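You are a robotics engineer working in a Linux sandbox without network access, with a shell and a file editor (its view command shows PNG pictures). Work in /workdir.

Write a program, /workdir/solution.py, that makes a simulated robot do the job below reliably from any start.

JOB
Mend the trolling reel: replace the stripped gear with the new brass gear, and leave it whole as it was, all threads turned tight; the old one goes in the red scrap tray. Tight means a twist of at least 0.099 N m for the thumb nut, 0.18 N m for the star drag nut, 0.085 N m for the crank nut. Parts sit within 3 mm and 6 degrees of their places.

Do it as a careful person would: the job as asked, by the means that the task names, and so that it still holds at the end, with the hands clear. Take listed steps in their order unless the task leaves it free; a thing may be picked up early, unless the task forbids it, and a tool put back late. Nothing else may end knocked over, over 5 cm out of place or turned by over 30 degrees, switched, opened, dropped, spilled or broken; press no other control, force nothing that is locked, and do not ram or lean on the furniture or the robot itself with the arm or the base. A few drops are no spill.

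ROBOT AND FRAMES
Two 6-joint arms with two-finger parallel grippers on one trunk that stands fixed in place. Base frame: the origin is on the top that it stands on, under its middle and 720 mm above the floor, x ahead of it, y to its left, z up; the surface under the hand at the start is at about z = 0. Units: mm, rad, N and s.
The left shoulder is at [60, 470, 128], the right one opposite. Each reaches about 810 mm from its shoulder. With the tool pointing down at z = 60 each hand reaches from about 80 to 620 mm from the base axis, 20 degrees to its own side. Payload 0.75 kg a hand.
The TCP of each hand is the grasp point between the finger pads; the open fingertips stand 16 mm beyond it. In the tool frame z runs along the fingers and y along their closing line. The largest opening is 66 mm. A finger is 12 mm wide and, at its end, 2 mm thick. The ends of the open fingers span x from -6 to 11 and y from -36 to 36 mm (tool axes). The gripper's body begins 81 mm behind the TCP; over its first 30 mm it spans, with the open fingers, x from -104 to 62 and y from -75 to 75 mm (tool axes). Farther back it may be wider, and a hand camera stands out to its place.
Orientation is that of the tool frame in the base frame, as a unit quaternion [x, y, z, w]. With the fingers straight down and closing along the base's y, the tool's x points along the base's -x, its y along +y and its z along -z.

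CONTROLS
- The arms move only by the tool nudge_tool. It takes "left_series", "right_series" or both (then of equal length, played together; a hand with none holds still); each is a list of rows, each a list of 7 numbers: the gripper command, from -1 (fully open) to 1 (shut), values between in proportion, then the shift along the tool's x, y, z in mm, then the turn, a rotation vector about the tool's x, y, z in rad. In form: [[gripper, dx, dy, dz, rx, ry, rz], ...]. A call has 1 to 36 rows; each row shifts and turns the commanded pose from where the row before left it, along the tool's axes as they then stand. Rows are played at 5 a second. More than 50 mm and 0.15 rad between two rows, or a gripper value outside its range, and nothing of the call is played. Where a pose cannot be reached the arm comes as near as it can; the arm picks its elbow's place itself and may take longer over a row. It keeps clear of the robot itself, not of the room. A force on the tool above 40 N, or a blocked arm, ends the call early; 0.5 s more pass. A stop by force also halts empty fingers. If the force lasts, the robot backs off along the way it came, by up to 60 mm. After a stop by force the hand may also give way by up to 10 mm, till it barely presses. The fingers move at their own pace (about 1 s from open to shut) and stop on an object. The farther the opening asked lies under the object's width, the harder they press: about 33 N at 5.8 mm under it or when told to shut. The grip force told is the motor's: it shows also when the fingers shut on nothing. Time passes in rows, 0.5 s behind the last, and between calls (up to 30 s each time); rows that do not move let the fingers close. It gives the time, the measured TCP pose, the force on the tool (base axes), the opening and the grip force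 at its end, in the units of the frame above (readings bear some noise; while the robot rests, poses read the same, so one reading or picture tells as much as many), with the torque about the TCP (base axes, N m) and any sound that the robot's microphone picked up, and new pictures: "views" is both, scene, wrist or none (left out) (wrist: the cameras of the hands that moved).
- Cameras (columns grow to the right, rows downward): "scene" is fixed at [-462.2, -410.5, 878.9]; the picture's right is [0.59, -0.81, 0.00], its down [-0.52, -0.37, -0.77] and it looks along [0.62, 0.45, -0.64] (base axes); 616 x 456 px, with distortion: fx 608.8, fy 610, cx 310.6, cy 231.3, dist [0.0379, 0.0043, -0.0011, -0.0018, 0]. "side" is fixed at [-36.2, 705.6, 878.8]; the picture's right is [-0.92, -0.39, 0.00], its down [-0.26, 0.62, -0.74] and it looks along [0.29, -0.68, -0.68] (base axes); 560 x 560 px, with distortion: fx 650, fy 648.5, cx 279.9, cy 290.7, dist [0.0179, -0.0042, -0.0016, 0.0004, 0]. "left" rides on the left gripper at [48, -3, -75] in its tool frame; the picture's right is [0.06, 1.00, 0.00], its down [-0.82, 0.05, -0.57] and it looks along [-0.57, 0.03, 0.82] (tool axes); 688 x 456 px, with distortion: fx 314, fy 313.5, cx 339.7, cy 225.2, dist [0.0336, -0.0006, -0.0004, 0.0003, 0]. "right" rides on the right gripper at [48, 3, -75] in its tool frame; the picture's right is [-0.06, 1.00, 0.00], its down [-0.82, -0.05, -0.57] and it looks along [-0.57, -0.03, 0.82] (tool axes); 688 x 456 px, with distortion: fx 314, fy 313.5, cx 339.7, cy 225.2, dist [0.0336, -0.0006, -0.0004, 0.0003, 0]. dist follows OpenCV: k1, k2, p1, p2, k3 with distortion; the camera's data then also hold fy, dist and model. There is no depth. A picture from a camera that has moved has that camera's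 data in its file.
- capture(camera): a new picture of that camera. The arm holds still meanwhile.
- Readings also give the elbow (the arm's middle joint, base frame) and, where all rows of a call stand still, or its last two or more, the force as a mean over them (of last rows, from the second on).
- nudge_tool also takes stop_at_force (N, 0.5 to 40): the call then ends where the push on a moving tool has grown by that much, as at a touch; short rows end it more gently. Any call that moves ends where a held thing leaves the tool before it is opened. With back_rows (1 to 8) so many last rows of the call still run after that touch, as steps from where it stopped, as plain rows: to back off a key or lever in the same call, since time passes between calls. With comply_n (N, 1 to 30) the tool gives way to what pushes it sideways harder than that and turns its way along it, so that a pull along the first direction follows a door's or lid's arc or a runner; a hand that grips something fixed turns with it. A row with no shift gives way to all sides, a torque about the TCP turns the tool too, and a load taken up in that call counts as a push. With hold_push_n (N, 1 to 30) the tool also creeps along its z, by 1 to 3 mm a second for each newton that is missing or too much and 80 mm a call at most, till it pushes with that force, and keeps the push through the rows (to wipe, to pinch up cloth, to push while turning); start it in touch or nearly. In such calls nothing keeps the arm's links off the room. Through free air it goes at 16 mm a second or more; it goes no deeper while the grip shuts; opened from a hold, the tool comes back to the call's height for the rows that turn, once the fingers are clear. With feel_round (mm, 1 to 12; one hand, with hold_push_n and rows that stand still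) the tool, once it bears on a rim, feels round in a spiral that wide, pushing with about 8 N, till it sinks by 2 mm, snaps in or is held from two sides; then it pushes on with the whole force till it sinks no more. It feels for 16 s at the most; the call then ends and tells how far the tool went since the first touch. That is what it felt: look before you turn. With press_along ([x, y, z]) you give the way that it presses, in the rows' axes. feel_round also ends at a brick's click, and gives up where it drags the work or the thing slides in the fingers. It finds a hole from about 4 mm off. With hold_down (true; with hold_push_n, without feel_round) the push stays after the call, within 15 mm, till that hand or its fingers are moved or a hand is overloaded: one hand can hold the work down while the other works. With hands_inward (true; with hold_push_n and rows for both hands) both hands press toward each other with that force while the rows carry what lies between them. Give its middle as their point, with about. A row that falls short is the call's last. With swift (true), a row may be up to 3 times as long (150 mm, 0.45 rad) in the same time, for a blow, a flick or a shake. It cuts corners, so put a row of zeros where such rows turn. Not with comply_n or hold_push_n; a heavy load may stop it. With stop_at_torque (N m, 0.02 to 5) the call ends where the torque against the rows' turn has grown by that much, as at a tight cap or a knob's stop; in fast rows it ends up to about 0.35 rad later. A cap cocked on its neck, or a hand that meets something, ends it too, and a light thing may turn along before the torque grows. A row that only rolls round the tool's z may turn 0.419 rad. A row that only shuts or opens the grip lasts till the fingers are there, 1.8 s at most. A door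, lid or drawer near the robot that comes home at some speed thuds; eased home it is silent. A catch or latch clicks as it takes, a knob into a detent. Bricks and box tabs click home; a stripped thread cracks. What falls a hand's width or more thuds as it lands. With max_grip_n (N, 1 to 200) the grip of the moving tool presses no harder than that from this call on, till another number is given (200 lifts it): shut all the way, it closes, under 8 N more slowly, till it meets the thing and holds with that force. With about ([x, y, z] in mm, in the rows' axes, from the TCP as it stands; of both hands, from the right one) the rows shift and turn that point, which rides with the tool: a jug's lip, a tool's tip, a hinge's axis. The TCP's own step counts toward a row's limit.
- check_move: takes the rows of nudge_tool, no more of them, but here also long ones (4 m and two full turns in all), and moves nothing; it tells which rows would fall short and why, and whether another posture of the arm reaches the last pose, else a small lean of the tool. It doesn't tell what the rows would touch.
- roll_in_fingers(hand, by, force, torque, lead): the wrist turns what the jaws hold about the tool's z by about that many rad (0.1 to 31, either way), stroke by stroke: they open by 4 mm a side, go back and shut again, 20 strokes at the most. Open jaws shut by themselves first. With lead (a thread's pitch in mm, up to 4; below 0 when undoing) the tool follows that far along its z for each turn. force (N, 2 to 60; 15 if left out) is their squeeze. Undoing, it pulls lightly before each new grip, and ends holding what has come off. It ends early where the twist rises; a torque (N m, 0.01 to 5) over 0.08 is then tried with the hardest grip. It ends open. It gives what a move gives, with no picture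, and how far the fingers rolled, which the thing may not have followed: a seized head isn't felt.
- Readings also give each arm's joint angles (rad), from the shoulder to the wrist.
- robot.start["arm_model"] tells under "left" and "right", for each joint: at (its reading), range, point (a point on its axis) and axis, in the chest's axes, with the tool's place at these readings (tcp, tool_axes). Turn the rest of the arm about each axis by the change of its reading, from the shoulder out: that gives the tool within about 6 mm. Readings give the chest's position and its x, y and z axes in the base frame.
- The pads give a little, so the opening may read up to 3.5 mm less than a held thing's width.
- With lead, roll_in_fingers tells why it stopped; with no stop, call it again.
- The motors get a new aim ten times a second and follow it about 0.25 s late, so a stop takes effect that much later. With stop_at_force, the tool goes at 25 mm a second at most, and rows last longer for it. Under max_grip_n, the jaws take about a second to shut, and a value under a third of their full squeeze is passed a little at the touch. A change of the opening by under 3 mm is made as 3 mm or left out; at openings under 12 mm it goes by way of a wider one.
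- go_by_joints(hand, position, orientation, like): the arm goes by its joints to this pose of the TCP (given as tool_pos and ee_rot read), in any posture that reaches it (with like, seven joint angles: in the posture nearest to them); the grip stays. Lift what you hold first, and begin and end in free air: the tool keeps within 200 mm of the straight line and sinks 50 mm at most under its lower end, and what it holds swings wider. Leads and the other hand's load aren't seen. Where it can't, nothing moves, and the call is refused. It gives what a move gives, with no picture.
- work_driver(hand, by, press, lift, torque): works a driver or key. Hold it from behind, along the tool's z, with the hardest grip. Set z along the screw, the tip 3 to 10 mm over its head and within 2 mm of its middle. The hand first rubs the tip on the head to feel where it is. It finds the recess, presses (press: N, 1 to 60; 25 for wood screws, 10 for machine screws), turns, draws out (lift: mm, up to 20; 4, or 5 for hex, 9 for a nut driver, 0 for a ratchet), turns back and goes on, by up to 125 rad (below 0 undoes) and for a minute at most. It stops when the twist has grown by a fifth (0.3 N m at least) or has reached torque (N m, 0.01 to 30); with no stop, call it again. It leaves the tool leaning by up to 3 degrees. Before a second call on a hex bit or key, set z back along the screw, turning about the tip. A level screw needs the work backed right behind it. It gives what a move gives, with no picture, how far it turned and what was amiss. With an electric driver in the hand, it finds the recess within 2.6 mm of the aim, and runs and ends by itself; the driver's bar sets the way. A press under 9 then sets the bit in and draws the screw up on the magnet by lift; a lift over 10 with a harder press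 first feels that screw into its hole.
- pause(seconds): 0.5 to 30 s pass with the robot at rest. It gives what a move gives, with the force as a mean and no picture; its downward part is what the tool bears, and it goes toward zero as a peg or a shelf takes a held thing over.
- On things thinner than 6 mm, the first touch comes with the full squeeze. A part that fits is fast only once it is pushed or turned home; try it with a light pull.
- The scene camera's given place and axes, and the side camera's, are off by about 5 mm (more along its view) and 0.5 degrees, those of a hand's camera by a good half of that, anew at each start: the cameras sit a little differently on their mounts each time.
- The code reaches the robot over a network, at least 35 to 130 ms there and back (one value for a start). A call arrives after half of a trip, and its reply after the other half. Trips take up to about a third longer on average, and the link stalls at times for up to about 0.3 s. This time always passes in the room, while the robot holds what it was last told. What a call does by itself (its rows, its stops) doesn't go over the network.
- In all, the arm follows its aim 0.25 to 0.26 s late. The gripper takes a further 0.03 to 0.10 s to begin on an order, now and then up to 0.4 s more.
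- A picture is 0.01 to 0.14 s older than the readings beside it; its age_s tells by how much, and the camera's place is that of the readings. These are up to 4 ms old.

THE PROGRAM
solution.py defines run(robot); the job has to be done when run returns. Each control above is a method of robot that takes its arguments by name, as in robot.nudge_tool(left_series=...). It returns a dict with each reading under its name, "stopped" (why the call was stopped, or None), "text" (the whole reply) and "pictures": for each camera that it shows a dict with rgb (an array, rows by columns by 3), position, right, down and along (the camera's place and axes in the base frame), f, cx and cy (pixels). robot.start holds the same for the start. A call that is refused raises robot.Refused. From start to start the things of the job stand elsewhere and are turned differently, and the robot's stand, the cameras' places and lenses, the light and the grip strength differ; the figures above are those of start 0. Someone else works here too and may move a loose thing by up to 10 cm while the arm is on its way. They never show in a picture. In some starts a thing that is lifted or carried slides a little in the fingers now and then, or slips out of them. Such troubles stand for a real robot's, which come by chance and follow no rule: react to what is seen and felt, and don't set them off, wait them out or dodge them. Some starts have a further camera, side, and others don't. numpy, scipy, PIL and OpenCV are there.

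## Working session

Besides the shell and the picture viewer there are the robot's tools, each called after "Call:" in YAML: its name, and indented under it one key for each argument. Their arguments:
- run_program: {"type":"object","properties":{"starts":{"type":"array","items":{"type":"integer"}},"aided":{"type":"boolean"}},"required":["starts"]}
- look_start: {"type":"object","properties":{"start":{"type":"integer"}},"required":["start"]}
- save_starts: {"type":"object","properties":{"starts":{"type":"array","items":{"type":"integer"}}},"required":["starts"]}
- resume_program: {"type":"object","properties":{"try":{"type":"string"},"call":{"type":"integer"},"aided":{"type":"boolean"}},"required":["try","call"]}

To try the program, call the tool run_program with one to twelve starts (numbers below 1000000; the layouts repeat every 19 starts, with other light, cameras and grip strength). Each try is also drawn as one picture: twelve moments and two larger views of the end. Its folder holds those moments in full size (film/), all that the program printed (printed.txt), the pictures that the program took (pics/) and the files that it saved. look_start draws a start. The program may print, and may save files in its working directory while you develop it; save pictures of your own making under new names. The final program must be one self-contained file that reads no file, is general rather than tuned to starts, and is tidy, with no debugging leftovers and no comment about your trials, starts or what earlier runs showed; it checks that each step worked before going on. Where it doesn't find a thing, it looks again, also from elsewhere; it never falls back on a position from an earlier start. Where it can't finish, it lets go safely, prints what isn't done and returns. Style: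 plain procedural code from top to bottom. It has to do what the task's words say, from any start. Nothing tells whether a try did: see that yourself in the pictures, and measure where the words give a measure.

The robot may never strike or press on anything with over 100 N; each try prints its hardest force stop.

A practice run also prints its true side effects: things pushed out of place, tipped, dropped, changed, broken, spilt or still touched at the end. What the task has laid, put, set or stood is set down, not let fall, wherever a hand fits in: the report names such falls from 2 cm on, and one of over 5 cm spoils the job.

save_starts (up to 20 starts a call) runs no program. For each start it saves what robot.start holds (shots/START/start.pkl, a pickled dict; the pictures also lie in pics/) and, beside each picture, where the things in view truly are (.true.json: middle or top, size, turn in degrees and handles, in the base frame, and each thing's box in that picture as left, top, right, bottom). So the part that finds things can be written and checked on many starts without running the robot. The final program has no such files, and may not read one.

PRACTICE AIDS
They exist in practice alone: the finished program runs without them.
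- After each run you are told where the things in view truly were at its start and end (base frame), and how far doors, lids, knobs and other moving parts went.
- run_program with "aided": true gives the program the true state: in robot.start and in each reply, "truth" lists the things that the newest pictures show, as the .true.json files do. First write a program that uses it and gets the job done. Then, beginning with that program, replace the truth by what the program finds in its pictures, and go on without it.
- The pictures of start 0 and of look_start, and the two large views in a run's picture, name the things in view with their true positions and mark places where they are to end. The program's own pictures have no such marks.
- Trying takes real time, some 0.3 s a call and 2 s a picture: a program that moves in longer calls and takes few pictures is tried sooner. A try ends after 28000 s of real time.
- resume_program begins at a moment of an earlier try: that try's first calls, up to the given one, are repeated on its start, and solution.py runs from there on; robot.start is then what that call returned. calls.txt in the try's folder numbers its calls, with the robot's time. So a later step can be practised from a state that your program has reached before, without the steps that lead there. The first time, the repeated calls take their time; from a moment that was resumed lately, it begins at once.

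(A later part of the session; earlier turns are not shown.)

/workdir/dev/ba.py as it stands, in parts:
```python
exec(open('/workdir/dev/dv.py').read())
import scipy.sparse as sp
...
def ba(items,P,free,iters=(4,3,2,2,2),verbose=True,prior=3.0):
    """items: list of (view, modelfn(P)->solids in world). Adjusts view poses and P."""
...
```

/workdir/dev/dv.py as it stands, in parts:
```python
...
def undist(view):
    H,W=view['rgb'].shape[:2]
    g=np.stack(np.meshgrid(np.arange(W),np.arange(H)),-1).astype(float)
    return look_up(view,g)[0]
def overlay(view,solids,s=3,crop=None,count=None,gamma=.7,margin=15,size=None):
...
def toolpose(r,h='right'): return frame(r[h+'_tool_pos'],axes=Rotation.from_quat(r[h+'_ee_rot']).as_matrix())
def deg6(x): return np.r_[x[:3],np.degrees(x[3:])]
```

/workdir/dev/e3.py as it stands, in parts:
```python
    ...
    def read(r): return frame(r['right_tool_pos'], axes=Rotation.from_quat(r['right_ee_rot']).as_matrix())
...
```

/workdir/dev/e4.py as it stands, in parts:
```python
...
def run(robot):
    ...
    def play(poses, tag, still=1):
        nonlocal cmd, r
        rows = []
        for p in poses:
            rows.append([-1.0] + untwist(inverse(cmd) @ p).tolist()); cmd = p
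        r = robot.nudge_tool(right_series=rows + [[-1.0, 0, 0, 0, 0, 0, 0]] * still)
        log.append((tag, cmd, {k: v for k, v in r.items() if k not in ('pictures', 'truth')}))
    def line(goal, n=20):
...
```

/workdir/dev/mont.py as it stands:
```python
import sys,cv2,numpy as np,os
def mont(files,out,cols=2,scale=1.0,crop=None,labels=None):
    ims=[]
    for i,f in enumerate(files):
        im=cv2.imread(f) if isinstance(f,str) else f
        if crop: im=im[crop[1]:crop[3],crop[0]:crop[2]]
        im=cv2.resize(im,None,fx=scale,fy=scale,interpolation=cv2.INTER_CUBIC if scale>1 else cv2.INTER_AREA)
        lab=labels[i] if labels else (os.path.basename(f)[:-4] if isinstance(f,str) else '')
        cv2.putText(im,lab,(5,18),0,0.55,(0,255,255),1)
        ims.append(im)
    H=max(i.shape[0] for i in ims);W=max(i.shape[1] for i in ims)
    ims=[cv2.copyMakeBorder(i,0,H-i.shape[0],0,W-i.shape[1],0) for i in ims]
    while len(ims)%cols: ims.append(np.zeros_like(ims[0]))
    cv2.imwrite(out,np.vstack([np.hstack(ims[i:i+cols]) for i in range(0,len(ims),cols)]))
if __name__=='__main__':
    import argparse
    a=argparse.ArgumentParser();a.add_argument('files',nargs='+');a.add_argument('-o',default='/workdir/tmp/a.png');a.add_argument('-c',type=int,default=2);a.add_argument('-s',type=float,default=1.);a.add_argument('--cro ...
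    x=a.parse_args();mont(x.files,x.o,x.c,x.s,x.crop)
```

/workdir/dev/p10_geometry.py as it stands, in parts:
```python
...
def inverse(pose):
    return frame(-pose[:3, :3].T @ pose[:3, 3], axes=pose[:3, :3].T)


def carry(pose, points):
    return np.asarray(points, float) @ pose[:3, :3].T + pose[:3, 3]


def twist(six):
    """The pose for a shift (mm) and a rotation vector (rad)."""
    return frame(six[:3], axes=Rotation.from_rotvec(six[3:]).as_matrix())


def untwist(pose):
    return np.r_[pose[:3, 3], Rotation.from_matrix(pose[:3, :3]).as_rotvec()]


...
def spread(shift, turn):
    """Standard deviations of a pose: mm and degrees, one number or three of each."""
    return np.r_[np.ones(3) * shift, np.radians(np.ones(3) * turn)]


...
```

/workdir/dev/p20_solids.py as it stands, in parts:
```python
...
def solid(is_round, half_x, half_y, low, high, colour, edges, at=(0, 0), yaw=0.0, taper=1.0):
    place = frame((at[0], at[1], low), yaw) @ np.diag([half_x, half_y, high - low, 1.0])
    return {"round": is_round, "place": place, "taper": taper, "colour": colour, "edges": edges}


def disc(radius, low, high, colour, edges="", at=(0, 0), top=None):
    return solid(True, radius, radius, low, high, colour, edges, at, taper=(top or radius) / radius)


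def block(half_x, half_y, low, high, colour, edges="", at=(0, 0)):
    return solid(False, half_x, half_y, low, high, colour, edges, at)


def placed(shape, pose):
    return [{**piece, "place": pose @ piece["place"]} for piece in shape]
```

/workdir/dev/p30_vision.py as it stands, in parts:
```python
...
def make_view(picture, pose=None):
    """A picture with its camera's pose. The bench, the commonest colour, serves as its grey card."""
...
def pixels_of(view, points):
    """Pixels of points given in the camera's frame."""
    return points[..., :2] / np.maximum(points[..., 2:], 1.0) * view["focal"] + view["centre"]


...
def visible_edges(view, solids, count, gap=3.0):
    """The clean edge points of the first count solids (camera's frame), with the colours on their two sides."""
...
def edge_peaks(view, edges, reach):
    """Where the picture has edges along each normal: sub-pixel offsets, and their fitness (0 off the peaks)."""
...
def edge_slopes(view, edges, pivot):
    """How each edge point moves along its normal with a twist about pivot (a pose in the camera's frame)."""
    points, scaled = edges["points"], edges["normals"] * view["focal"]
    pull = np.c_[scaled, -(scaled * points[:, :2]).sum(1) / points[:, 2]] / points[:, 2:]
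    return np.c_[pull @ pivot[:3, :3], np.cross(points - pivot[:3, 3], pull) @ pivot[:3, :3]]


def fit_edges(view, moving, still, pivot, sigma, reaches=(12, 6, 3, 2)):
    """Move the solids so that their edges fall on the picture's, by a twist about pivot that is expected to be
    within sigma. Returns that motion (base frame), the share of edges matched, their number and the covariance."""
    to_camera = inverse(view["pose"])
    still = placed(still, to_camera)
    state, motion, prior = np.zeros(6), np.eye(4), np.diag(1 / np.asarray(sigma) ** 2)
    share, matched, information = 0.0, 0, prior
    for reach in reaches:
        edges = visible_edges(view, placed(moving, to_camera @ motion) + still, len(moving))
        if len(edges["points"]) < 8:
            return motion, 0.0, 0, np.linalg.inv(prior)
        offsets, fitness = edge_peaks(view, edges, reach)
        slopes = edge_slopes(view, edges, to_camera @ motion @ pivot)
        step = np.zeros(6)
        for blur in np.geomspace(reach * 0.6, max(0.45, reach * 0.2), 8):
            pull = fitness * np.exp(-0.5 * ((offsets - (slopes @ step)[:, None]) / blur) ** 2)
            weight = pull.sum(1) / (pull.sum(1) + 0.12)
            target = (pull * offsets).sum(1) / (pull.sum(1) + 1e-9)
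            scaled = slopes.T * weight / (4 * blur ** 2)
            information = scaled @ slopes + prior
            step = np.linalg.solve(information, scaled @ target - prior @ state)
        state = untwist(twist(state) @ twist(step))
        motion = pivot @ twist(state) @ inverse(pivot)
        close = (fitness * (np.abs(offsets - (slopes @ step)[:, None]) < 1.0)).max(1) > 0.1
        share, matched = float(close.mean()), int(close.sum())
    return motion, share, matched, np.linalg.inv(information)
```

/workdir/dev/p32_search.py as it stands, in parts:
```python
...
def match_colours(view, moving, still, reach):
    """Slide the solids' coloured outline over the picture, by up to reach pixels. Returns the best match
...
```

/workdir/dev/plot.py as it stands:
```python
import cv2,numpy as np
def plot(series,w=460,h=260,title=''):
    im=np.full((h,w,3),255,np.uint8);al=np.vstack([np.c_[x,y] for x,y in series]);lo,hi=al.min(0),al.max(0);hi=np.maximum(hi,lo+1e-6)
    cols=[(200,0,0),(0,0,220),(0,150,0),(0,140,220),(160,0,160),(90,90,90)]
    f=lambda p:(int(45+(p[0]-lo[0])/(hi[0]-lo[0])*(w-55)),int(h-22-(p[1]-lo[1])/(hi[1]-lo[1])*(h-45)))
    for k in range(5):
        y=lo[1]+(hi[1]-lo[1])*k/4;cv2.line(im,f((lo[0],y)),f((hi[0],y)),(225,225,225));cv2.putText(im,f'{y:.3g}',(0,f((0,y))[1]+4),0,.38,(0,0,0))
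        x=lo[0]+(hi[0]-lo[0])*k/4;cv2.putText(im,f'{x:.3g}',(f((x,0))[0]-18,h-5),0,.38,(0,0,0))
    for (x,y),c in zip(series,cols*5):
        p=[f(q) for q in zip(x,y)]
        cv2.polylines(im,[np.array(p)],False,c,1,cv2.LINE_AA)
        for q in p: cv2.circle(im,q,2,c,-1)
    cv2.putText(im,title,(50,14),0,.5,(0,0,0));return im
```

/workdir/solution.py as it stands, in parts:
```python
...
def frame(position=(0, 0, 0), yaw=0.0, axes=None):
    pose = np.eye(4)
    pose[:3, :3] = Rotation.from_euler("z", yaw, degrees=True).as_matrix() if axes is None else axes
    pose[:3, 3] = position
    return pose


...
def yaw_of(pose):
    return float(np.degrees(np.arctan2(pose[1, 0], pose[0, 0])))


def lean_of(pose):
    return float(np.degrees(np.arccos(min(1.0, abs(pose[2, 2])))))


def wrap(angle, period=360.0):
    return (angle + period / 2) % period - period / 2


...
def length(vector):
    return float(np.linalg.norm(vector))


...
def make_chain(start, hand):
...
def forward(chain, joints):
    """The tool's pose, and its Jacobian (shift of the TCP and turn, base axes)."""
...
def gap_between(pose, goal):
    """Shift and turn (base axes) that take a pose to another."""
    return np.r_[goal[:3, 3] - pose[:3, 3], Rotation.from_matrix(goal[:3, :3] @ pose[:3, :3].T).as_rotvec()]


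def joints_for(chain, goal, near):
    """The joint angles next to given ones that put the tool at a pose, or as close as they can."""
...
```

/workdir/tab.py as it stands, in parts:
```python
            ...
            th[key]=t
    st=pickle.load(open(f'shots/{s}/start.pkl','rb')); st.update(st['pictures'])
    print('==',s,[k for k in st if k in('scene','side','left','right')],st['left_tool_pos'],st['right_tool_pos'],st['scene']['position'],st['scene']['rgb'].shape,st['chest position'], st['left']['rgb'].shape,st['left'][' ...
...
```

View /workdir/tmp/a.png

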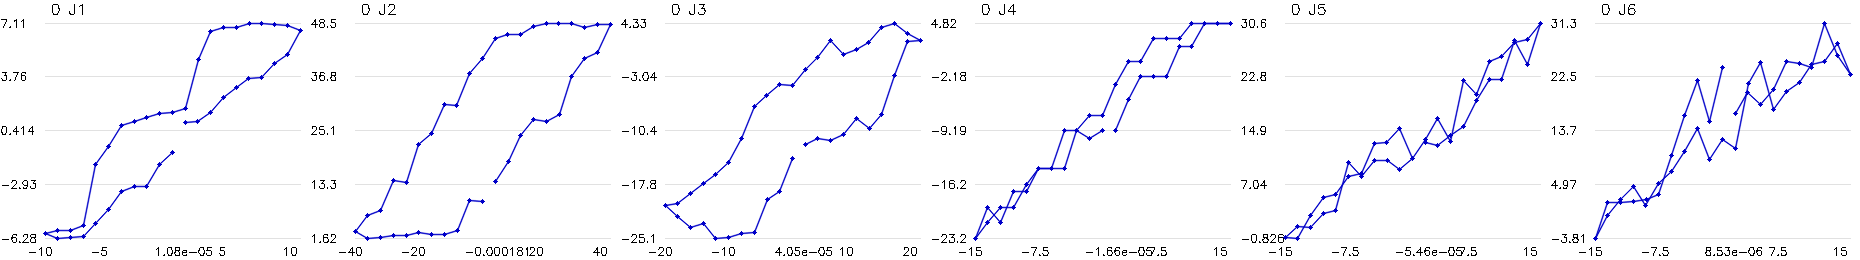

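```bash
cd /workdir; cat > tmp/t.py <<'E'
exec(open('dev/dv.py').read())
from scipy.optimize import least_squares
# collect finger outline points (dark/bright transitions) in ideal pixels
def lines_of(v,w,M):
    im=undist(v).mean(-1);g=cv2.GaussianBlur(im,(0,0),.7)
    dark=(g<np.exp(v['bench'][2])*.5).astype(np.uint8)
    out={}
    for sd in(-1,1):
        tip=pixels_of(v,carry(inverse(M),np.array([(6,sd*w/2,16),(-6,sd*w/2,16)])))
        n,lab=cv2.connectedComponents(dark);seed=pixels_of(v,carry(inverse(M),(0,sd*(w/2+7),-12))).astype(int)
        m=(lab==lab[seed[1],seed[0]])&(dark>0)
        m[:,:int(tip[0,0]-45)]=0;m[:,int(tip[0,0]+45):]=0;m[:int(tip[0,1]-25)]=0
        ys,xs=np.nonzero(m)
        if not len(ys): return None
        k=np.argmin(ys*1.+sd*xs*.8);A=np.array([xs[k],ys[k]],float);d=A-tip[0];out[sd]=d
    return out
def model(p,w,sd):
    y=w/2+p['a']
    A=np.array([p['xa'],sd*y,16]);B=np.array([p['xb'],sd*y,16]);A2=np.array([p['xa'],sd*(y+p['t']),16])
    return [(A,B,.15,.85),(B,B+np.array([-p['cx'],sd*p['cy'],-40]),.05,1),(A2,A2+np.array([p['dx'],sd*p['dy'],-20]),.1,1)]
def pts(p,w):
    P=[];Q=[]
    for sd in(-1,1):
        for (a,b,s0,s1),n in zip(model(p,w,sd),(8,20,20)):
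            s=np.linspace(s0,s1,n)[:,None];P.append(a+(b-a)*s);Q.append(a+(b-a)*(s+.01))
    return np.vstack(P),np.vstack(Q)
p=dict(a=0,xa=6,xb=-6,t=2,cx=7,cy=0,dx=3.5,dy=12)
obs=[]
def add(key,r,h):
    v=make_view(r['pictures'][h]);M=inverse(toolpose(r,h))@v['pose'];obs.append(dict(key=key,v=v,w=r[h+'_width'],M=M,h=h))
for s in (0,14,11):
    L=pickle.load(open(f'runs/003_start{s}/log.pkl','rb'))
    for i in (2,6,21,22): add((s,'right'),L[i],'right')
L=pickle.load(open('runs/002_start0/log.pkl','rb'));add((0,'right'),L[7],'right')
for s in range(19):
    st=pickle.load(open(f'shots/{s}/start.pkl','rb'))
    for h in('left','right'): add((s,h),st,h)
for h in('left','right'):
    M=twist(np.mean([untwist(o['M']) for o in obs if o['h']==h],0));print(h,M)
    for o in obs:
        if o['h']==h:o['M']=M
keys=sorted({o['key'] for o in obs});X={k:np.zeros(6) for k in keys};names=['cx','cy','dx','dy','t']
for it,reach in enumerate((25,25,15,10,6,4,3,2,2)):
    for o in obs:
        P,Q=pts(p,o['w']);c=inverse(twist(X[o['key']])@o['M']);v=o['v']
        px=pixels_of(v,carry(c,P));al=pixels_of(v,carry(c,Q))-px;n=al[:,::-1]*(1,-1)/np.linalg.norm(al,axis=1,keepdims=True)
        n[:48]*=-1;n[28:48]*=-1;n[76:]*=-1
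        sides=np.array([('black','around')]*96)
        if it==0 and o is obs[0]: print(n[[0,8,28,48,56,76]])
        e=dict(points=carry(c,P),normals=n,sides=sides)
        best=[]
        for sg in(1,-1):
            e['normals']=n*sg;off,fit=edge_peaks(v,e,reach);j=(fit*np.exp(-.5*(off/reach)**2)).argmax(1);best.append((off[np.arange(96),j]*sg,fit[np.arange(96),j]))
        ch=np.zeros(96,bool)
        for a,b in((0,8),(8,28),(28,48),(48,56),(56,76),(76,96)): ch[a:b]=best[0][1][a:b].sum()>best[1][1][a:b].sum()
        off=np.where(ch,best[0][0],best[1][0]);fit=np.where(ch,best[0][1],best[1][1])
        o['n']=n;o['t']=px+n*off[:,None];o['wt']=(fit>.3)*1.
    def res(x):
        pp={**p,**dict(zip(names,x))};XX=dict(zip(keys,x[len(names):].reshape(-1,6)));R=[]
        for o in obs:
            px=pixels_of(o['v'],carry(inverse(twist(XX[o['key']])@o['M']),pts(pp,o['w'])[0]));r=((px-o['t'])*o['n']).sum(1)*o['wt']
            R.append(r/np.sqrt(1+abs(r)/(.15*reach)))
        return np.concatenate(R+[(x[len(names):].reshape(-1,6)/spread(3,.3)).ravel()*.5,(x[:len(names)]-[7,0,3.5,12,2])*.1])
    x=least_squares(res,np.r_[[p[k] for k in names],np.concatenate([X[k] for k in keys])],max_nfev=4,x_scale='jac').x
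    p.update(zip(names,x));X=dict(zip(keys,x[len(names):].reshape(-1,6)))
print(p,np.std(res(x)));A=np.array([deg6(X[k]) for k in keys]);print(A.mean(0),A.std(0))
for s in(0,14,11): print(s,deg6(X[s,'right']))
print([round(float(np.std(r)),2) for r in res(x)[:96*len(obs)].reshape(-1,96)])
E
time python3 tmp/t.py
```

```text
left [[  0.06  -0.82  -0.57  47.69]
 [  1.     0.05   0.03  -2.87]
 [ -0.    -0.57   0.82 -74.15]
 [  0.     0.     0.     1.  ]]
right [[ -0.06  -0.82  -0.57  47.63]
 [  1.    -0.05  -0.03   2.98]
 [ -0.    -0.58   0.82 -74.86]
 [  0.     0.     0.     1.  ]]
[[-0.96  0.27]
 [-0.95 -0.3 ]
 [ 0.32  0.95]
 [ 0.99  0.14]
 [ 0.94 -0.35]
 [-0.22  0.97]]
{'a': 0, 'xa': 6, 'xb': -6, 't': np.float64(-5.6600655251268295), 'cx': np.float64(13.611965537871905), 'cy': np.float64(3.5530378005746983), 'dx': np.float64(1.9228473694046557), 'dy': np.float64(16.20136887385181)} 0.15927022748881903
[-4.96 -0.51 -0.93 -0.04 -0.02  0.05] [2.67 1.8  3.03 0.17 0.12 0.2 ]
0 [-0.58  1.36 -2.6  -0.22 -0.04  0.62]
14 [-4.78  0.69  2.53  0.19  0.18  0.18]
11 [-8.54 -1.31  0.48  0.28  0.14  0.22]
[0.14, 0.12, 0.14, 0.15, 0.11, 0.06, 0.12, 0.12, 0.17, 0.14, 0.14, 0.15, 0.24, 0.08, 0.03, 0.09, 0.08, 0.1, 0.11, 0.11, 0.14, 0.2, 0.14, 0.13, 0.11, 0.08, 0.15, 0.09, 0.11, 0.14, 0.1, 0.06, 0.14, 0.09, 0.11, 0.1, 0.1, 0.1, 0.04, 0.06, 0.1, 0.11, 0.13, 0.14, 0.07, 0.11, 0.12, 0.13, 0.14, 0.11, 0.14]
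real	0m52.559s
user	0m59.946s
sys	0m0.571s
```

```bash
cd /workdir; python3 - <<'E'
s=open('tmp/t.py').read()
s=s.replace("p=dict(a=0,xa=6,xb=-6,t=2,cx=7,cy=0,dx=3.5,dy=12)","p=dict(a=0,xa=10.5,xb=-1.5,t=1.5,cx=13.6,cy=3.5,dx=1.9,dy=11)")
s=s.replace("names=['cx','cy','dx','dy','t']","names=['cx','cy','dx','dy','t','a','xb']").replace("(x[:len(names)]-[7,0,3.5,12,2])*.1","(x[:len(names)]-[13,3,2,11,1.5,0,-1.5])*[.1,.1,.1,.1,1,.1,.3]")
s=s.replace("(A2,A2+np.array([p['dx'],sd*p['dy'],-20]),.1,1)]","(A2,A2+np.array([p['dx'],sd*p['dy'],-20]),.1,1),(A,A2,.5,.5)]").replace("(8,20,20)","(8,20,20,0)")
s=s.replace("(25,25,15,10,6,4,3,2,2)","(25,25,15,10,6,4,3,2)")
s=s.replace("R.append(r/np","R.append(r/np").replace("return np.concatenate(R+[","return np.concatenate(R+[np.array([(pixels_of(obs[12]['v'],carry(inverse(twist(XX[0,'right'])@obs[12]['M']),(pp['xa'],pp['a']+pp['t'],16)))-pixels_of(obs[12]['v'],carry(inverse(twist(XX[0,'right'])@obs[12]['M']),(pp['xa'],-pp['a']-pp['t'],16))))[0]-6])*1,")
s+='''
ims=[]
L=pickle.load(open('runs/002_start0/log.pkl','rb'));add((0,'right'),L[8],'right');obs[-1]['M']=obs[0]['M']
for o in (obs[2],obs[12],obs[-1]):
    im=(255*(undist(o['v'])/255.)**.6).astype(np.uint8)[140:300,150:520,::-1];im=cv2.resize(im,None,fx=2.5,fy=2.5,interpolation=cv2.INTER_CUBIC)
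    for q in pixels_of(o['v'],carry(inverse(twist(X[o['key']])@o['M']),pts(p,o['w'])[0])):
        cv2.circle(im,tuple(np.round((q-(150,140)+.5)*2.5-.5).astype(int)),1,(0,0,255),-1)
    ims.append(im)
mont(ims,'tmp/a.png',2)
'''
open('tmp/t.py','w').write(s)
E
time python3 tmp/t.py | tail -6
```

```text
{'a': np.float64(-0.11909847259467031), 'xa': 10.5, 'xb': np.float64(0.41372578709937985), 't': np.float64(1.1149173308356883), 'cx': np.float64(14.41948610076657), 'cy': np.float64(3.948039209346471), 'dx': np.float64(3.757699516731939), 'dy': np.float64(9.423352965165543)} 0.12151813557652835
[ 1.13 -0.59 -0.65 -0.03 -0.    0.06] [2.92 1.77 3.29 0.18 0.12 0.18]
0 [ 5.7   1.33 -2.2  -0.23  0.09  0.55]
14 [1.45 0.69 2.84 0.21 0.25 0.15]
11 [-2.38 -1.3   0.72  0.33  0.01  0.24]
[0.11, 0.08, 0.08, 0.07, 0.08, 0.08, 0.07, 0.09, 0.11, 0.09, 0.07, 0.1, 0.14, 0.05, 0.02, 0.06, 0.06, 0.06, 0.09, 0.09, 0.12, 0.15, 0.13, 0.11, 0.13, 0.12, 0.1, 0.07, 0.12, 0.1, 0.06, 0.06, 0.12, 0.08, 0.12, 0.07, 0.09, 0.07, 0.04, 0.06, 0.07, 0.09, 0.12, 0.08, 0.04, 0.07, 0.07, 0.07, 0.12, 0.09, 0.07]
real	0m53.773s
user	1m0.196s
sys	0m0.504s
```

View /workdir/tmp/a.png

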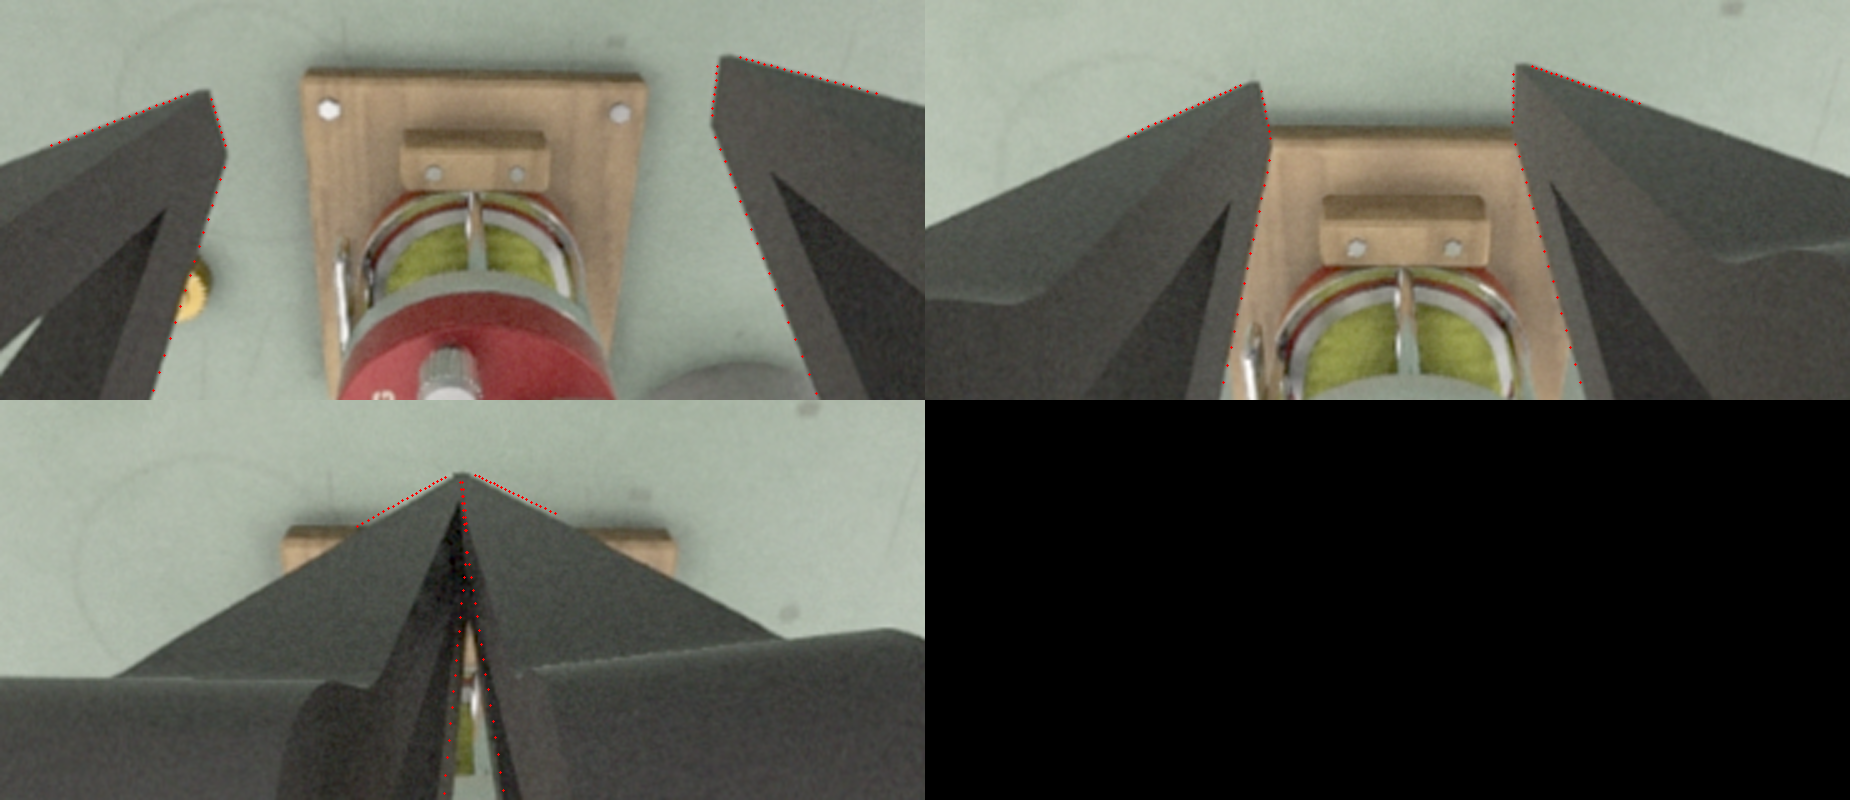

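```bash
cd /workdir
python3 - <<'E'
s=open('/workdir/dev/p30_vision.py').read()
i=s.index('def fit_edges')
s=s[:i]+'''def fit_edges(view, edges_at, pivot, sigma, reaches):
    """Move a thing so that its edges, edges_at(motion), fall on the picture's: by a twist about pivot that is
    expected to be within sigma. Gives that motion (base frame), its covariance and how many edges matched."""
    state, motion, prior = np.zeros(6), np.eye(4), np.diag(1 / np.asarray(sigma) ** 2)
    for reach in reaches:
        edges = edges_at(motion)
        if len(edges["points"]) < 8:
            return {"motion": motion, "share": 0.0, "matched": 0, "covariance": np.linalg.inv(prior)}
        offsets, fitness = edge_peaks(view, edges, reach)
        slopes = edge_slopes(view, edges, inverse(view["pose"]) @ motion @ pivot)
        step = np.zeros(6)
        for blur in np.geomspace(reach * 0.6, max(0.45, reach * 0.2), 8):
            pull = fitness * np.exp(-0.5 * ((offsets - (slopes @ step)[:, None]) / blur) ** 2)
            weight = pull.sum(1) / (pull.sum(1) + 0.12)
            target = (pull * offsets).sum(1) / (pull.sum(1) + 1e-9)
            scaled = slopes.T * weight / (4 * blur ** 2)
            information = scaled @ slopes + prior
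            step = np.linalg.solve(information, scaled @ target - prior @ state)
        state = untwist(twist(state) @ twist(step))
        motion = pivot @ twist(state) @ inverse(pivot)
    close = (fitness * (np.abs(offsets - (slopes @ step)[:, None]) < 1.0)).max(1) > 0.1
    return {"motion": motion, "share": float(close.mean()), "matched": int(close.sum()),
            "covariance": np.linalg.inv(information)}


def fit_solids(view, moving, still, pivot, sigma, reaches=(12, 6, 3, 2)):
    """fit_edges for solids (base frame), among still ones that may hide them."""
    to_camera = inverse(view["pose"])
    still = placed(still, to_camera)
    return fit_edges(view, lambda motion: visible_edges(view, placed(moving, to_camera @ motion) + still, len(moving)),
                     pivot, sigma, reaches)


'''
open('/workdir/dev/p30_vision.py','w').write(s)
E
cat > dev/p34_fingers.py <<'E'
def finger_corners(width, side):
    """A finger's outline as the hand's camera sees it (tool frame): from the root of its back to its tip, and on
    along the far edge of its pad."""
    corners = np.array([(12.56, 10.42, -4), (8.8, 1.0, 16), (8.8, -0.12, 16), (-1.3, -0.12, 16), (-15.7, 3.83, -24)])
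    return (corners + (0, width / 2, 0)) * (1, side, 1)


def finger_edges(tool, width):
    """Edge points of both fingers for a tool whose pose is given in the camera's frame."""
    points, ahead = [], []
    for side in (-1, 1):
        corners = carry(tool, finger_corners(width, side)[::side])
        for k, count in enumerate((20, 0, 8, 20)[::side]):
            share = np.linspace(0.15, 0.85, count)[:, None]
            points.append(corners[k] + (corners[k + 1] - corners[k]) * share)
            ahead.append(corners[k] + (corners[k + 1] - corners[k]) * (share + 0.01))
    points, ahead = np.vstack(points), np.vstack(ahead)
    along = ahead[:, :2] / ahead[:, 2:] - points[:, :2] / points[:, 2:]
    return {"points": points, "normals": along[:, ::-1] * (-1, 1) / np.linalg.norm(along, axis=1, keepdims=True),
            "sides": np.array([("black", "around")] * len(points))}


def finger_mask(view, mount, width):
    """The pixels that the fingers cover."""
    mask = np.zeros(view["rgb"].shape[:2], np.uint8)
    for side in (-1, 1):
        back, *tip, pad = pixels_of(view, carry(inverse(mount), finger_corners(width, side)))
        back, pad = tip[0] + (back - tip[0]) * 2.6, tip[-1] + (pad - tip[-1]) * 6
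        outward = np.array([side * 700.0, 0])
        cv2.fillPoly(mask, [np.round([back + outward, back, *tip, pad, pad + outward]).astype(np.int32)], 1)
    return cv2.dilate(mask, np.ones((3, 3), np.uint8))


def find_mount(picture, tool, width):
    """Where a hand's camera truly sits in the tool frame, from the open fingers in its picture; None if unclear."""
    view = make_view(picture)
    view["pose"] = inverse(tool) @ view["pose"]
    fits = [fit_edges(view, lambda motion, shift=shift: finger_edges(inverse(view["pose"]) @ motion @ frame(shift), width),
                      np.eye(4), spread(4, 0.2), (16, 8, 4, 2)) | {"shift": shift}
            for shift in [(x, y, 0) for x in (0, -5, 5) for y in (0, -4, 4)]]
    best = max(fits, key=lambda fit: fit["share"])
    return inverse(best["motion"] @ frame(best["shift"])) @ view["pose"] if best["share"] > 0.75 else None


E
cat > dev/p42_motion.py <<'E'
# ---------------------------------------------------------------------------------------------
# Moving. An arm's record holds its read joints, the command that it follows, and the estimated
# errors of the readings (a lasting part, and one that changes with the posture). Goals are true
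# poses. Each joint is commanded past its goal by the slack that its friction needs.
# ---------------------------------------------------------------------------------------------

DOWN = np.diag([-1.0, 1.0, -1.0, 1.0])
FULL_OPENING = 66.0
SLACK = np.array([3.0, 16.0, 5.5, 2.5, 3.0, 3.5]) / 1000
LASTING_ERROR = np.radians([1.5, 1.5, 1.5, 3.0, 3.0, 4.0])
POSTURE_ERROR = np.radians([0.2, 0.25, 0.25, 0.25, 0.3, 0.4])


def pointing_down(position, yaw):
    return frame(position, yaw) @ DOWN


def make_arm(robot, hand):
    start = robot.start
    chain = make_chain(start, hand)
    arm = {"robot": robot, "hand": hand, "chain": chain, "grip": -1.0, "mount": None,
           "joints": np.array(start[hand + "_joint angles"])[chain["moving"]], "errors": np.zeros(12),
           "doubt": np.diag(np.r_[LASTING_ERROR, POSTURE_ERROR] ** 2), "sag": np.array([0, -0.012, 0, 0, 0, 0])}
    take_readings(arm, start)
    arm["command"] = arm["joints"] + arm["sag"]
    return arm


def take_readings(arm, reply):
    hand, chain = arm["hand"], arm["chain"]
    angles = np.array(reply[hand + "_joint angles"])[chain["moving"]]
    arm["read"] = frame(reply[hand + "_tool_pos"], axes=forward(chain, angles)[0][:3, :3])
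    arm["joints"] = joints_for(chain, arm["read"], angles)
    arm["width"], arm["squeeze"] = reply[hand + "_width"], reply[hand + "_finger_force"]
    arm["reply"] = reply


def joint_errors(arm):
    return arm["errors"][:6] + arm["errors"][6:]


def tool_pose(arm):
    """The tool's true pose."""
    return forward(arm["chain"], arm["joints"] + joint_errors(arm))[0]


def joints_at(arm, goal, near=None):
    """What the joints read when the tool truly is at a pose."""
    errors = joint_errors(arm)
    return joints_for(arm["chain"], goal, (arm["joints"] if near is None else near) + errors) - errors


def after_call(arm, reply, free=True):
    """Take in a reply. A joint that slid in free air shows how far it sags under its command."""
    before = arm["joints"]
    take_readings(arm, reply)
    moved, lag = arm["joints"] - before, arm["command"] - arm["joints"]
    if free:
        sag = np.where(np.abs(moved) > 0.003, 0.5 * arm["sag"] + 0.5 * (lag - SLACK * np.sign(moved)), arm["sag"])
        arm["sag"] = np.clip(sag, lag - SLACK, lag + SLACK)
    keep = np.r_[np.ones(6), np.ones(6) * np.exp(-length(moved * (1, 1, 1, 1, 1, 0.15)) / 0.6)]
    arm["errors"] *= keep
    arm["doubt"] = arm["doubt"] * np.outer(keep, keep) + np.diag((1 - keep ** 2) * np.tile(POSTURE_ERROR, 2) ** 2)


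def rows_for(arm, commands):
    """Rows that take the command through the given joint angles."""
    poses = [forward(arm["chain"], joints)[0] for joints in [arm["command"], *commands]]
    return [[arm["grip"], *untwist(inverse(a) @ b).tolist()] for a, b in zip(poses, poses[1:])]


def play(arm, commands, rest=1, free=True, **options):
    """Command the joints through the given angles, a row each, and rest a little."""
    commands = list(commands) + [commands[-1] if len(commands) else arm["command"]] * rest
    for first in range(0, len(commands), 36):
        part = commands[first:first + 36]
        reply = arm["robot"].nudge_tool(**{arm["hand"] + "_series": rows_for(arm, part)}, **options)
        arm["command"] = np.array(part[-1])
        after_call(arm, reply, free and not reply["stopped"])
        if reply["stopped"]:
            arm["command"] = arm["joints"] + arm["sag"]
            return False
    return True


def straight_path(arm, goal, pace=25.0):
    """Joint readings along the straight way to a pose, pace mm apart. The wrist rolls within its range."""
    start, near, path = tool_pose(arm), arm["joints"], []
    roll = joints_at(arm, goal)[5]
    roll = wrap(roll, 2 * np.pi) if abs(roll) > arm["chain"]["range"][5, 1] else roll
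    level = goal @ twist([0, 0, 0, 0, 0, -np.radians(yaw_of(inverse(start) @ goal))])
    gap = gap_between(start, level)
    count = int(np.ceil(max(1e-6, length(gap[:3]) / pace, (length(gap[3:]) + abs(roll - near[5])) / 0.11)))
    for share in np.arange(1, count + 1) / count:
        step = twist(gap * share)
        near = joints_at(arm, frame(start[:3, 3] + step[:3, 3], axes=step[:3, :3] @ start[:3, :3]), near)
        path.append(np.r_[near[:5], arm["joints"][5] + (roll - arm["joints"][5]) * share])
    return path


def with_slack(arm, path):
    """The commands under which the joints follow a path."""
    commands, here, lag = [], arm["joints"], arm["command"] - arm["joints"] - arm["sag"]
    for joints in path:
        step = joints - here
        lag = np.clip(np.where(lag * step < 0, 0.0, lag) + step * 6, -SLACK, SLACK)
        commands.append(joints + arm["sag"] + lag)
        here = joints
    return commands


def move(arm, goal, pace=25.0, **options):
    return play(arm, with_slack(arm, straight_path(arm, goal, pace)), **options)


def miss(arm, goal):
    """How far the fingertips are from where a pose would have them: sideways and in height (mm), and in angle."""
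    pose = tool_pose(arm)
    gap = carry(goal, (0, 0, 16)) - carry(pose, (0, 0, 16))
    return length(gap[:2]), abs(gap[2]), float(np.degrees(length(gap_between(pose, goal)[3:])))


def settle(arm, goal, within=0.4, tries=8):
    """Go to a pose in free air, and trim until the readings say that the tool is there."""
    for _ in range(tries):
        sideways, height, angle = miss(arm, goal)
        if sideways < within and height < 2 * within and angle < 0.6 + within:
            return True
        move(arm, goal, 20.0, rest=2)
    return False


def set_grip(arm, opening, force=200, rest=3):
    arm["grip"] = float(np.clip(1 - 2 * opening / FULL_OPENING, -1, 1))
    play(arm, [], rest, free=False, max_grip_n=force)


E
cat > dev/p44_look.py <<'E'
def hand_view(arm):
    """A new picture of a hand's camera, with the camera's estimated true pose."""
    reply = arm["robot"].capture(camera=arm["hand"])
    after_call(arm, reply, False)
    view = make_view(reply["pictures"][arm["hand"]], tool_pose(arm) @ arm["mount"])
    view["blind"] = finger_mask(view, arm["mount"], arm["width"])
    return view


def calibrate(arm, view, landmarks, pivot):
    """Correct the arm's readings, and the view's pose, by where fixed things appear in the view."""
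    tool, jacobian = forward(arm["chain"], arm["joints"] + joint_errors(arm))
    jacobian[:3] += np.cross(jacobian[3:].T, pivot[:3, 3] - tool[:3, 3]).T
    slopes = np.hstack([jacobian, jacobian])
    expected = slopes @ arm["doubt"] @ slopes.T
    sigma = np.sqrt(np.diag(expected)) * 1.5 + spread(1.0, 0.4)
    fit = fit_solids(view, landmarks, arm.get("cover", []), frame(pivot[:3, 3]), sigma,
                     (20, 12, 6, 3, 2) if sigma[:3].max() > 5 else (8, 4, 2))
    if fit["share"] < 0.35 or fit["matched"] < 40:
        return fit
    seen = gap_between(frame(pivot[:3, 3]), inverse(fit["motion"]) @ frame(pivot[:3, 3]))
    gain = arm["doubt"] @ slopes.T @ np.linalg.inv(expected + fit["covariance"] * 4 + np.diag(spread(0.1, 0.1) ** 2))
    arm["errors"] += gain @ seen
    arm["doubt"] -= gain @ slopes @ arm["doubt"]
    view["pose"] = tool_pose(arm) @ arm["mount"]
    return fit | {"seen": seen}


E
cat > dev/x_common.py <<'E'
import pickle, os
np.set_printoptions(precision=2, suppress=True, linewidth=200)
LOG = open('log.txt', 'w')
def log(*a): print(*a, file=LOG, flush=True)
def deg6(x): return np.r_[x[:3], np.degrees(x[3:])]
class Spy:
    def __init__(s, robot, n0=0): s.r = robot; s.start = robot.start; s.Refused = robot.Refused; s.n = n0; s.calls = []
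    def __getattr__(s, name):
        def f(**k):
            rep = getattr(s.r, name)(**k); s.n += 1
            s.calls.append((s.n, name, k, {a: b for a, b in rep.items() if a != 'pictures'}))
            extra = [l for l in rep['text'].split('\n') if not l.startswith(('t:', 'left', 'right_', 'right joints', 'chest'))]
            if extra and name != 'capture': log('   #', s.n, name, ' | '.join(extra)[:600])
            return rep
        return f
def st(tag, arm):
    T = tool_pose(arm); r = arm['reply']; h = arm['hand']
    log(arm['robot'].n, tag, 't', r['t'], 'tip', carry(T, (0, 0, 16)), 'yaw %.1f lean %.1f' % (yaw_of(T @ DOWN), lean_of(T)), 'w', arm['width'], arm['squeeze'], 'F', r[h + '_wrist_force'], 'T', r[h + '_ft_torque'], 'q6 %.2f' % arm['joints'][5])
def keep(tag, arm, view):
    os.makedirs('v', exist_ok=True)
    pickle.dump(dict(view=view | {'rgb': view['rgb'].astype(np.uint8)}, tool=tool_pose(arm), mount=arm['mount'], width=arm['width'], joints=arm['joints'], truth=arm['reply'].get('truth'), tag=tag), open('v/%04d.pkl' % arm['robot'].n, 'wb'))
def save(arm, *more):
    pickle.dump(({k: v for k, v in arm.items() if k not in ('robot', 'reply')}, more), open('ck_%d.pkl' % arm['robot'].n, 'wb')); log('CHECKPOINT', arm['robot'].n)
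def load(robot, run, n):
    arm, more = pickle.load(open(f'/workdir/runs/{run}/ck_{n}.pkl', 'rb')); arm['robot'] = Spy(robot, n); arm['reply'] = robot.start
    return (arm, *more)
def tip_at(p, yaw, x=0.0): return pointing_down(p, yaw) @ frame((-x, 0, -16))
E
cat > dev/x_model.py <<'E'
P = dict(bx=59.52,by=74.56,bz=13.21,sr=3.08,sh=3.46,sx=49.83,sy=64.95,s2r=2.26,s2h=4.14,s2x=13.83,ky=50.04,kx=24.74,kw=7.66,kz=29.78,tr=7.67,tc=2,tt=6.68,nr=8.59,nz=170.19,nc=4.05,ny=43.97,nt=6.45,lr=40.87,lz=30,cr=41.75,cz0=88.19,cz1=104,tz=122,sa=-89.95,la=12.6,lb=6.14,lc=14.15,lz0=121.92,lz1=129.45,ax=6.97,az0=141.45,az1=143.25,ur=8.8,uz=160.71,uc=2.45,ut=7.41); P['or']=14.38
def model(p, gone=()):
    S=[block(p['bx'],p['by'],0,p['bz'],'wood','tb')]
    for sx in(-1,1):
        for sy in(-1,1):
            S+=[disc(p['sr'],p['bz'],p['bz']+p['sh'],'shiny','tb',(sx*p['sx'],sy*p['sy']))]
            S+=[disc(p['s2r'],p['kz'],p['kz']+p['s2h'],'shiny','tb',(sx*p['s2x'],sy*p['ky']))]
    for sy in(-1,1):
        S+=[block(p['kx'],p['kw'],p['bz'],p['kz'],'wood','tb',(0,sy*p['ky']))]
        if f't{sy}' not in gone: S+=[disc(p['tr'],104,p['tz']-p['tc'],'shiny','',(8,31*sy)),disc(p['tr'],p['tz']-p['tc'],p['tz'],'steel','t',(8,31*sy),p['tt'])]
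        if 'crank' not in gone: S+=[disc(p['nr'],p['az1'],p['nz']-p['nc'],'black','s',(-20,p['ny']*sy)),disc(p['nr'],p['nz']-p['nc'],p['nz'],'black','tbs',(-20,p['ny']*sy),p['nt'])]
    S+=[disc(42,p['bz'],88,'shiny'),block(3,36,45,60,'shiny','',(53,0)),block(6,11,45,60,'shiny','',(46,0)),disc(5,88,156,'shiny','',(-20,0))]
    if 'cover' not in gone: S+=[disc(p['cr'],p['cz0'],p['cz1'],'red','tbs'),disc(p['or'],104,116,'red','',(-20,0))]
    for k in range(5 if 'star' not in gone else 0):
        a=p['sa']+72*k
        S+=[solid(True,p['la'],p['lb'],p['lz0'],p['lz1'],'gold','tb',(-20+p['lc']*np.cos(np.radians(a)),p['lc']*np.sin(np.radians(a))),a)]
    if 'crank' not in gone: S+=[disc(10,137,145,'shiny','',(-20,0)),block(p['ax'],53,p['az0'],p['az1'],'shiny','tb',(-20,0))]
    if 'nut' not in gone: S+=[disc(p['ur'],145,p['uz']-p['uc'],'blue','bs',(-20,0)),disc(p['ur'],p['uz']-p['uc'],p['uz'],'blue','ts',(-20,0),p['ut'])]
    return S
def look(arm, W, gone=(), tag='look', coarse=False):
    v = hand_view(arm); S = placed(model(P, gone), W); pv = W @ frame((0, 0, 110))
    if coarse:
        for k in range(2):
            sc, sh = match_colours(v, S, [], 60); c = carry(inverse(v['pose']), pv[:3, 3])
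            d = v['pose'][:3, :3] @ np.r_[sh / v['focal'] * c[2], 0]
            goal = frame(-d) @ tool_pose(arm)
            arm['errors'][:6] += joints_for(arm['chain'], goal, arm['joints']) - arm['joints'] - joint_errors(arm)
            v['pose'] = tool_pose(arm) @ arm['mount']
    f = calibrate(arm, v, S, pv)
    log(arm['robot'].n, tag, 'share %.2f' % f['share'], f['matched'], deg6(f.get('seen', np.zeros(6))), 'err', np.degrees(joint_errors(arm)))
    keep(tag, arm, v)
    return v
def begin(robot):
    robot = Spy(robot); arm = make_arm(robot, 'right')
    th = {t['name']: t for t in robot.start['truth']}; W = frame((*th['reel side cover']['centre'][:2], 0))
    T = tool_pose(arm); move(arm, frame((0, 0, 25)) @ T)
    move(arm, pointing_down((200, -250, 340), 45))
    move(arm, pointing_down(carry(W, (0, -50, 270)), 60))
    rep = robot.capture(camera='right'); take_readings(arm, rep)
    arm['mount'] = find_mount(rep['pictures']['right'], arm['read'], arm['width']); log('mount', arm['mount'][:3, 3])
    look(arm, W, coarse=True); look(arm, W)
    return arm, W
E
cat > dev/e5.py <<'E'
def run(robot):
    arm, W = begin(robot); robot = arm['robot']
    g = tip_at(carry(W, (-20, 0, 180)), 0)
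    log(settle(arm, g)); st('hover', arm); look(arm, W)
    set_grip(arm, 32)
    log(settle(arm, g)); st('hover', arm); look(arm, W)
    g = tip_at(carry(W, (-20, 0, 164)), 0)
    log(settle(arm, g)); st('hover', arm); look(arm, W)
    g = tip_at(carry(W, (-20, 0, 148)), 0)
    log(settle(arm, g)); st('at', arm); look(arm, W)
    save(arm, W)
    set_grip(arm, 0, 15, 8); st('grip', arm); look(arm, W)
    for k in range(3):
        rep = robot.roll_in_fingers(hand='right', by=-6.3, lead=-1.0); after_call(arm, rep, False); st('rolled', arm)
        look(arm, W, ('nut',)); log([t for t in arm['reply']['truth'] if t['name'] == 'crank nut'])
    pickle.dump(robot.calls, open('calls.pkl', 'wb'))
E
cat > dev/mk.sh <<'E'
#!/bin/bash
cd /workdir; cat dev/p[0-9]*.py dev/x_common.py dev/x_model.py "$@" > solution.py; python3 -m py_compile solution.py
E
chmod +x dev/mk.sh; dev/mk.sh dev/e5.py
python3 - <<'E'
exec(open('/workdir/dev/dv.py').read())
for s in (0,14,11,5):
    st=pickle.load(open(f'/workdir/shots/{s}/start.pkl','rb'))
    for h in('right','left'):
        M=find_mount(st['pictures'][h],toolpose(st,h),st[h+'_width']);print(s,h,None if M is None else M[:3,3])
E
```

```text
0 right None
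0 left [ 50.09  -5.23 -75.92]
14 right [ 47.16   3.81 -72.11]
14 left [ 47.66  -4.43 -76.46]
11 right [ 43.59   1.82 -74.05]
11 left [ 47.23  -5.17 -79.5 ]
5 right [ 46.41   3.62 -73.14]
5 left [ 44.13  -1.93 -74.4 ]
```

Call:
run_program:
  starts: [0]
  aided: true

```text
start 0: the program crashed; ended at 6 s after 4 calls; force stops 0; side effects: none; picture: runs/006_start0/film.png
truly, at the start (base frame, mm): new brass gear middle [245.0, -94.0, 8.0], turned -46.0 degrees; reel side cover middle [125.0, -110.0, 100.0], turned -90.0 degrees; reel crank middle [105.0, -110.0, 154.0], turned -90.0 degrees; thumb nut middle [133.0, -79.0, 113.0], turned -90.0 degrees; thumb nut middle [133.0, -141.0, 113.0], turned -90.0 degrees; star drag nut middle [105.0, -112.0, 123.0], turned -90.0 degrees; crank nut middle [105.0, -110.0, 153.0], turned -90.0 degrees; red scrap tray top [137.0, 147.0, 4.0], turned -85.0 degrees; rod handle leaflet middle [444.0, 630.0, 133.0], turned -90.0 degrees; reel leaflet middle [435.0, -146.0, 133.0], turned -107.0 degrees; reel seat middle [176.0, 765.0, 36.0], turned -74.0 degrees; blue trim ring middle [40.0, 633.0, 4.0], turned -121.0 degrees
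truly, at the end (base frame, mm): new brass gear middle [245.0, -94.0, 8.0], turned -46.0 degrees; reel side cover middle [125.0, -110.0, 100.0], turned -90.0 degrees; reel crank middle [105.0, -110.0, 154.0], turned -90.0 degrees; thumb nut middle [133.0, -79.0, 113.0], turned -90.0 degrees; thumb nut middle [133.0, -141.0, 113.0], turned -90.0 degrees; star drag nut middle [105.0, -112.0, 123.0], turned -90.0 degrees; crank nut middle [105.0, -110.0, 153.0], turned -90.0 degrees; red scrap tray top [137.0, 147.0, 4.0], turned -85.0 degrees; rod handle leaflet middle [444.0, 630.0, 133.0], turned -90.0 degrees; reel leaflet middle [435.0, -146.0, 133.0], turned -107.0 degrees; red scrap tray middle [137.0, 147.0, 13.0], turned -85.0 degrees; reel seat middle [176.0, 765.0, 36.0], turned -74.0 degrees; blue trim ring middle [40.0, 633.0, 4.0], turned -121.0 degrees
Traceback (most recent call last):
  File "solution.py", line 672, in run
    arm, W = begin(robot); robot = arm['robot']
             ~~~~~^^^^^^^
  File "solution.py", line 667, in begin
    rep = robot.capture(camera='right'); take_readings(arm, rep)
                                         ~~~~~~~~~~~~~^^^^^^^^^^
  File "solution.py", line 467, in take_readings
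    angles = np.array(reply[hand + "_joint angles"])[chain["moving"]]
                      ~~~~~^^^^^^^^^^^^^^^^^^^^^^^^
KeyError: 'right_joint angles'
```

```bash
cd /workdir; cat runs/006_start0/log.txt
```

```text
(no output)
```

```bash
cd /workdir; python3 - <<'E'
s=open('dev/p44_look.py').read()
s=s.replace('''    reply = arm["robot"].capture(camera=arm["hand"])
    after_call(arm, reply, False)
    view = make_view(reply["pictures"]''','''    play(arm, [], free=False, views="wrist")
    view = make_view(arm["reply"]["pictures"]''')
open('dev/p44_look.py','w').write(s)
s=open('dev/x_model.py').read()
s=s.replace("rep = robot.capture(camera='right'); take_readings(arm, rep)","play(arm, [], views='wrist'); rep = arm['reply']")
open('dev/x_model.py','w').write(s)
exec(open('/workdir/dev/dv.py').read())
st=pickle.load(open(f'/workdir/shots/0/start.pkl','rb'))
view=make_view(st['pictures']['right']);view['pose']=inverse(toolpose(st))@view['pose'];print(view['bench'])
for shift in [(x,y,0) for x in(0,-5,5) for y in(0,)]:
    f=fit_edges(view, lambda motion: finger_edges(inverse(view["pose"]) @ motion @ frame(shift), 66),np.eye(4), spread(4, 0.2), (16, 8, 4, 2));print(f['share'],deg6(untwist(f['motion']@frame(shift))))
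E
sed -i 's/best\["share"\] > 0.75/best["share"] > 0.6/' dev/p34_fingers.py; dev/mk.sh dev/e5.py
```

```text
[ 0.08 -0.13  4.75]
0.65625 [-3.9  -1.13  2.12  0.23  0.01 -0.4 ]
0.65625 [-3.9  -1.13  2.12  0.23  0.01 -0.4 ]
0.3541666666666667 [ 1.1   1.66  2.42  0.07  0.03 -0.03]
```

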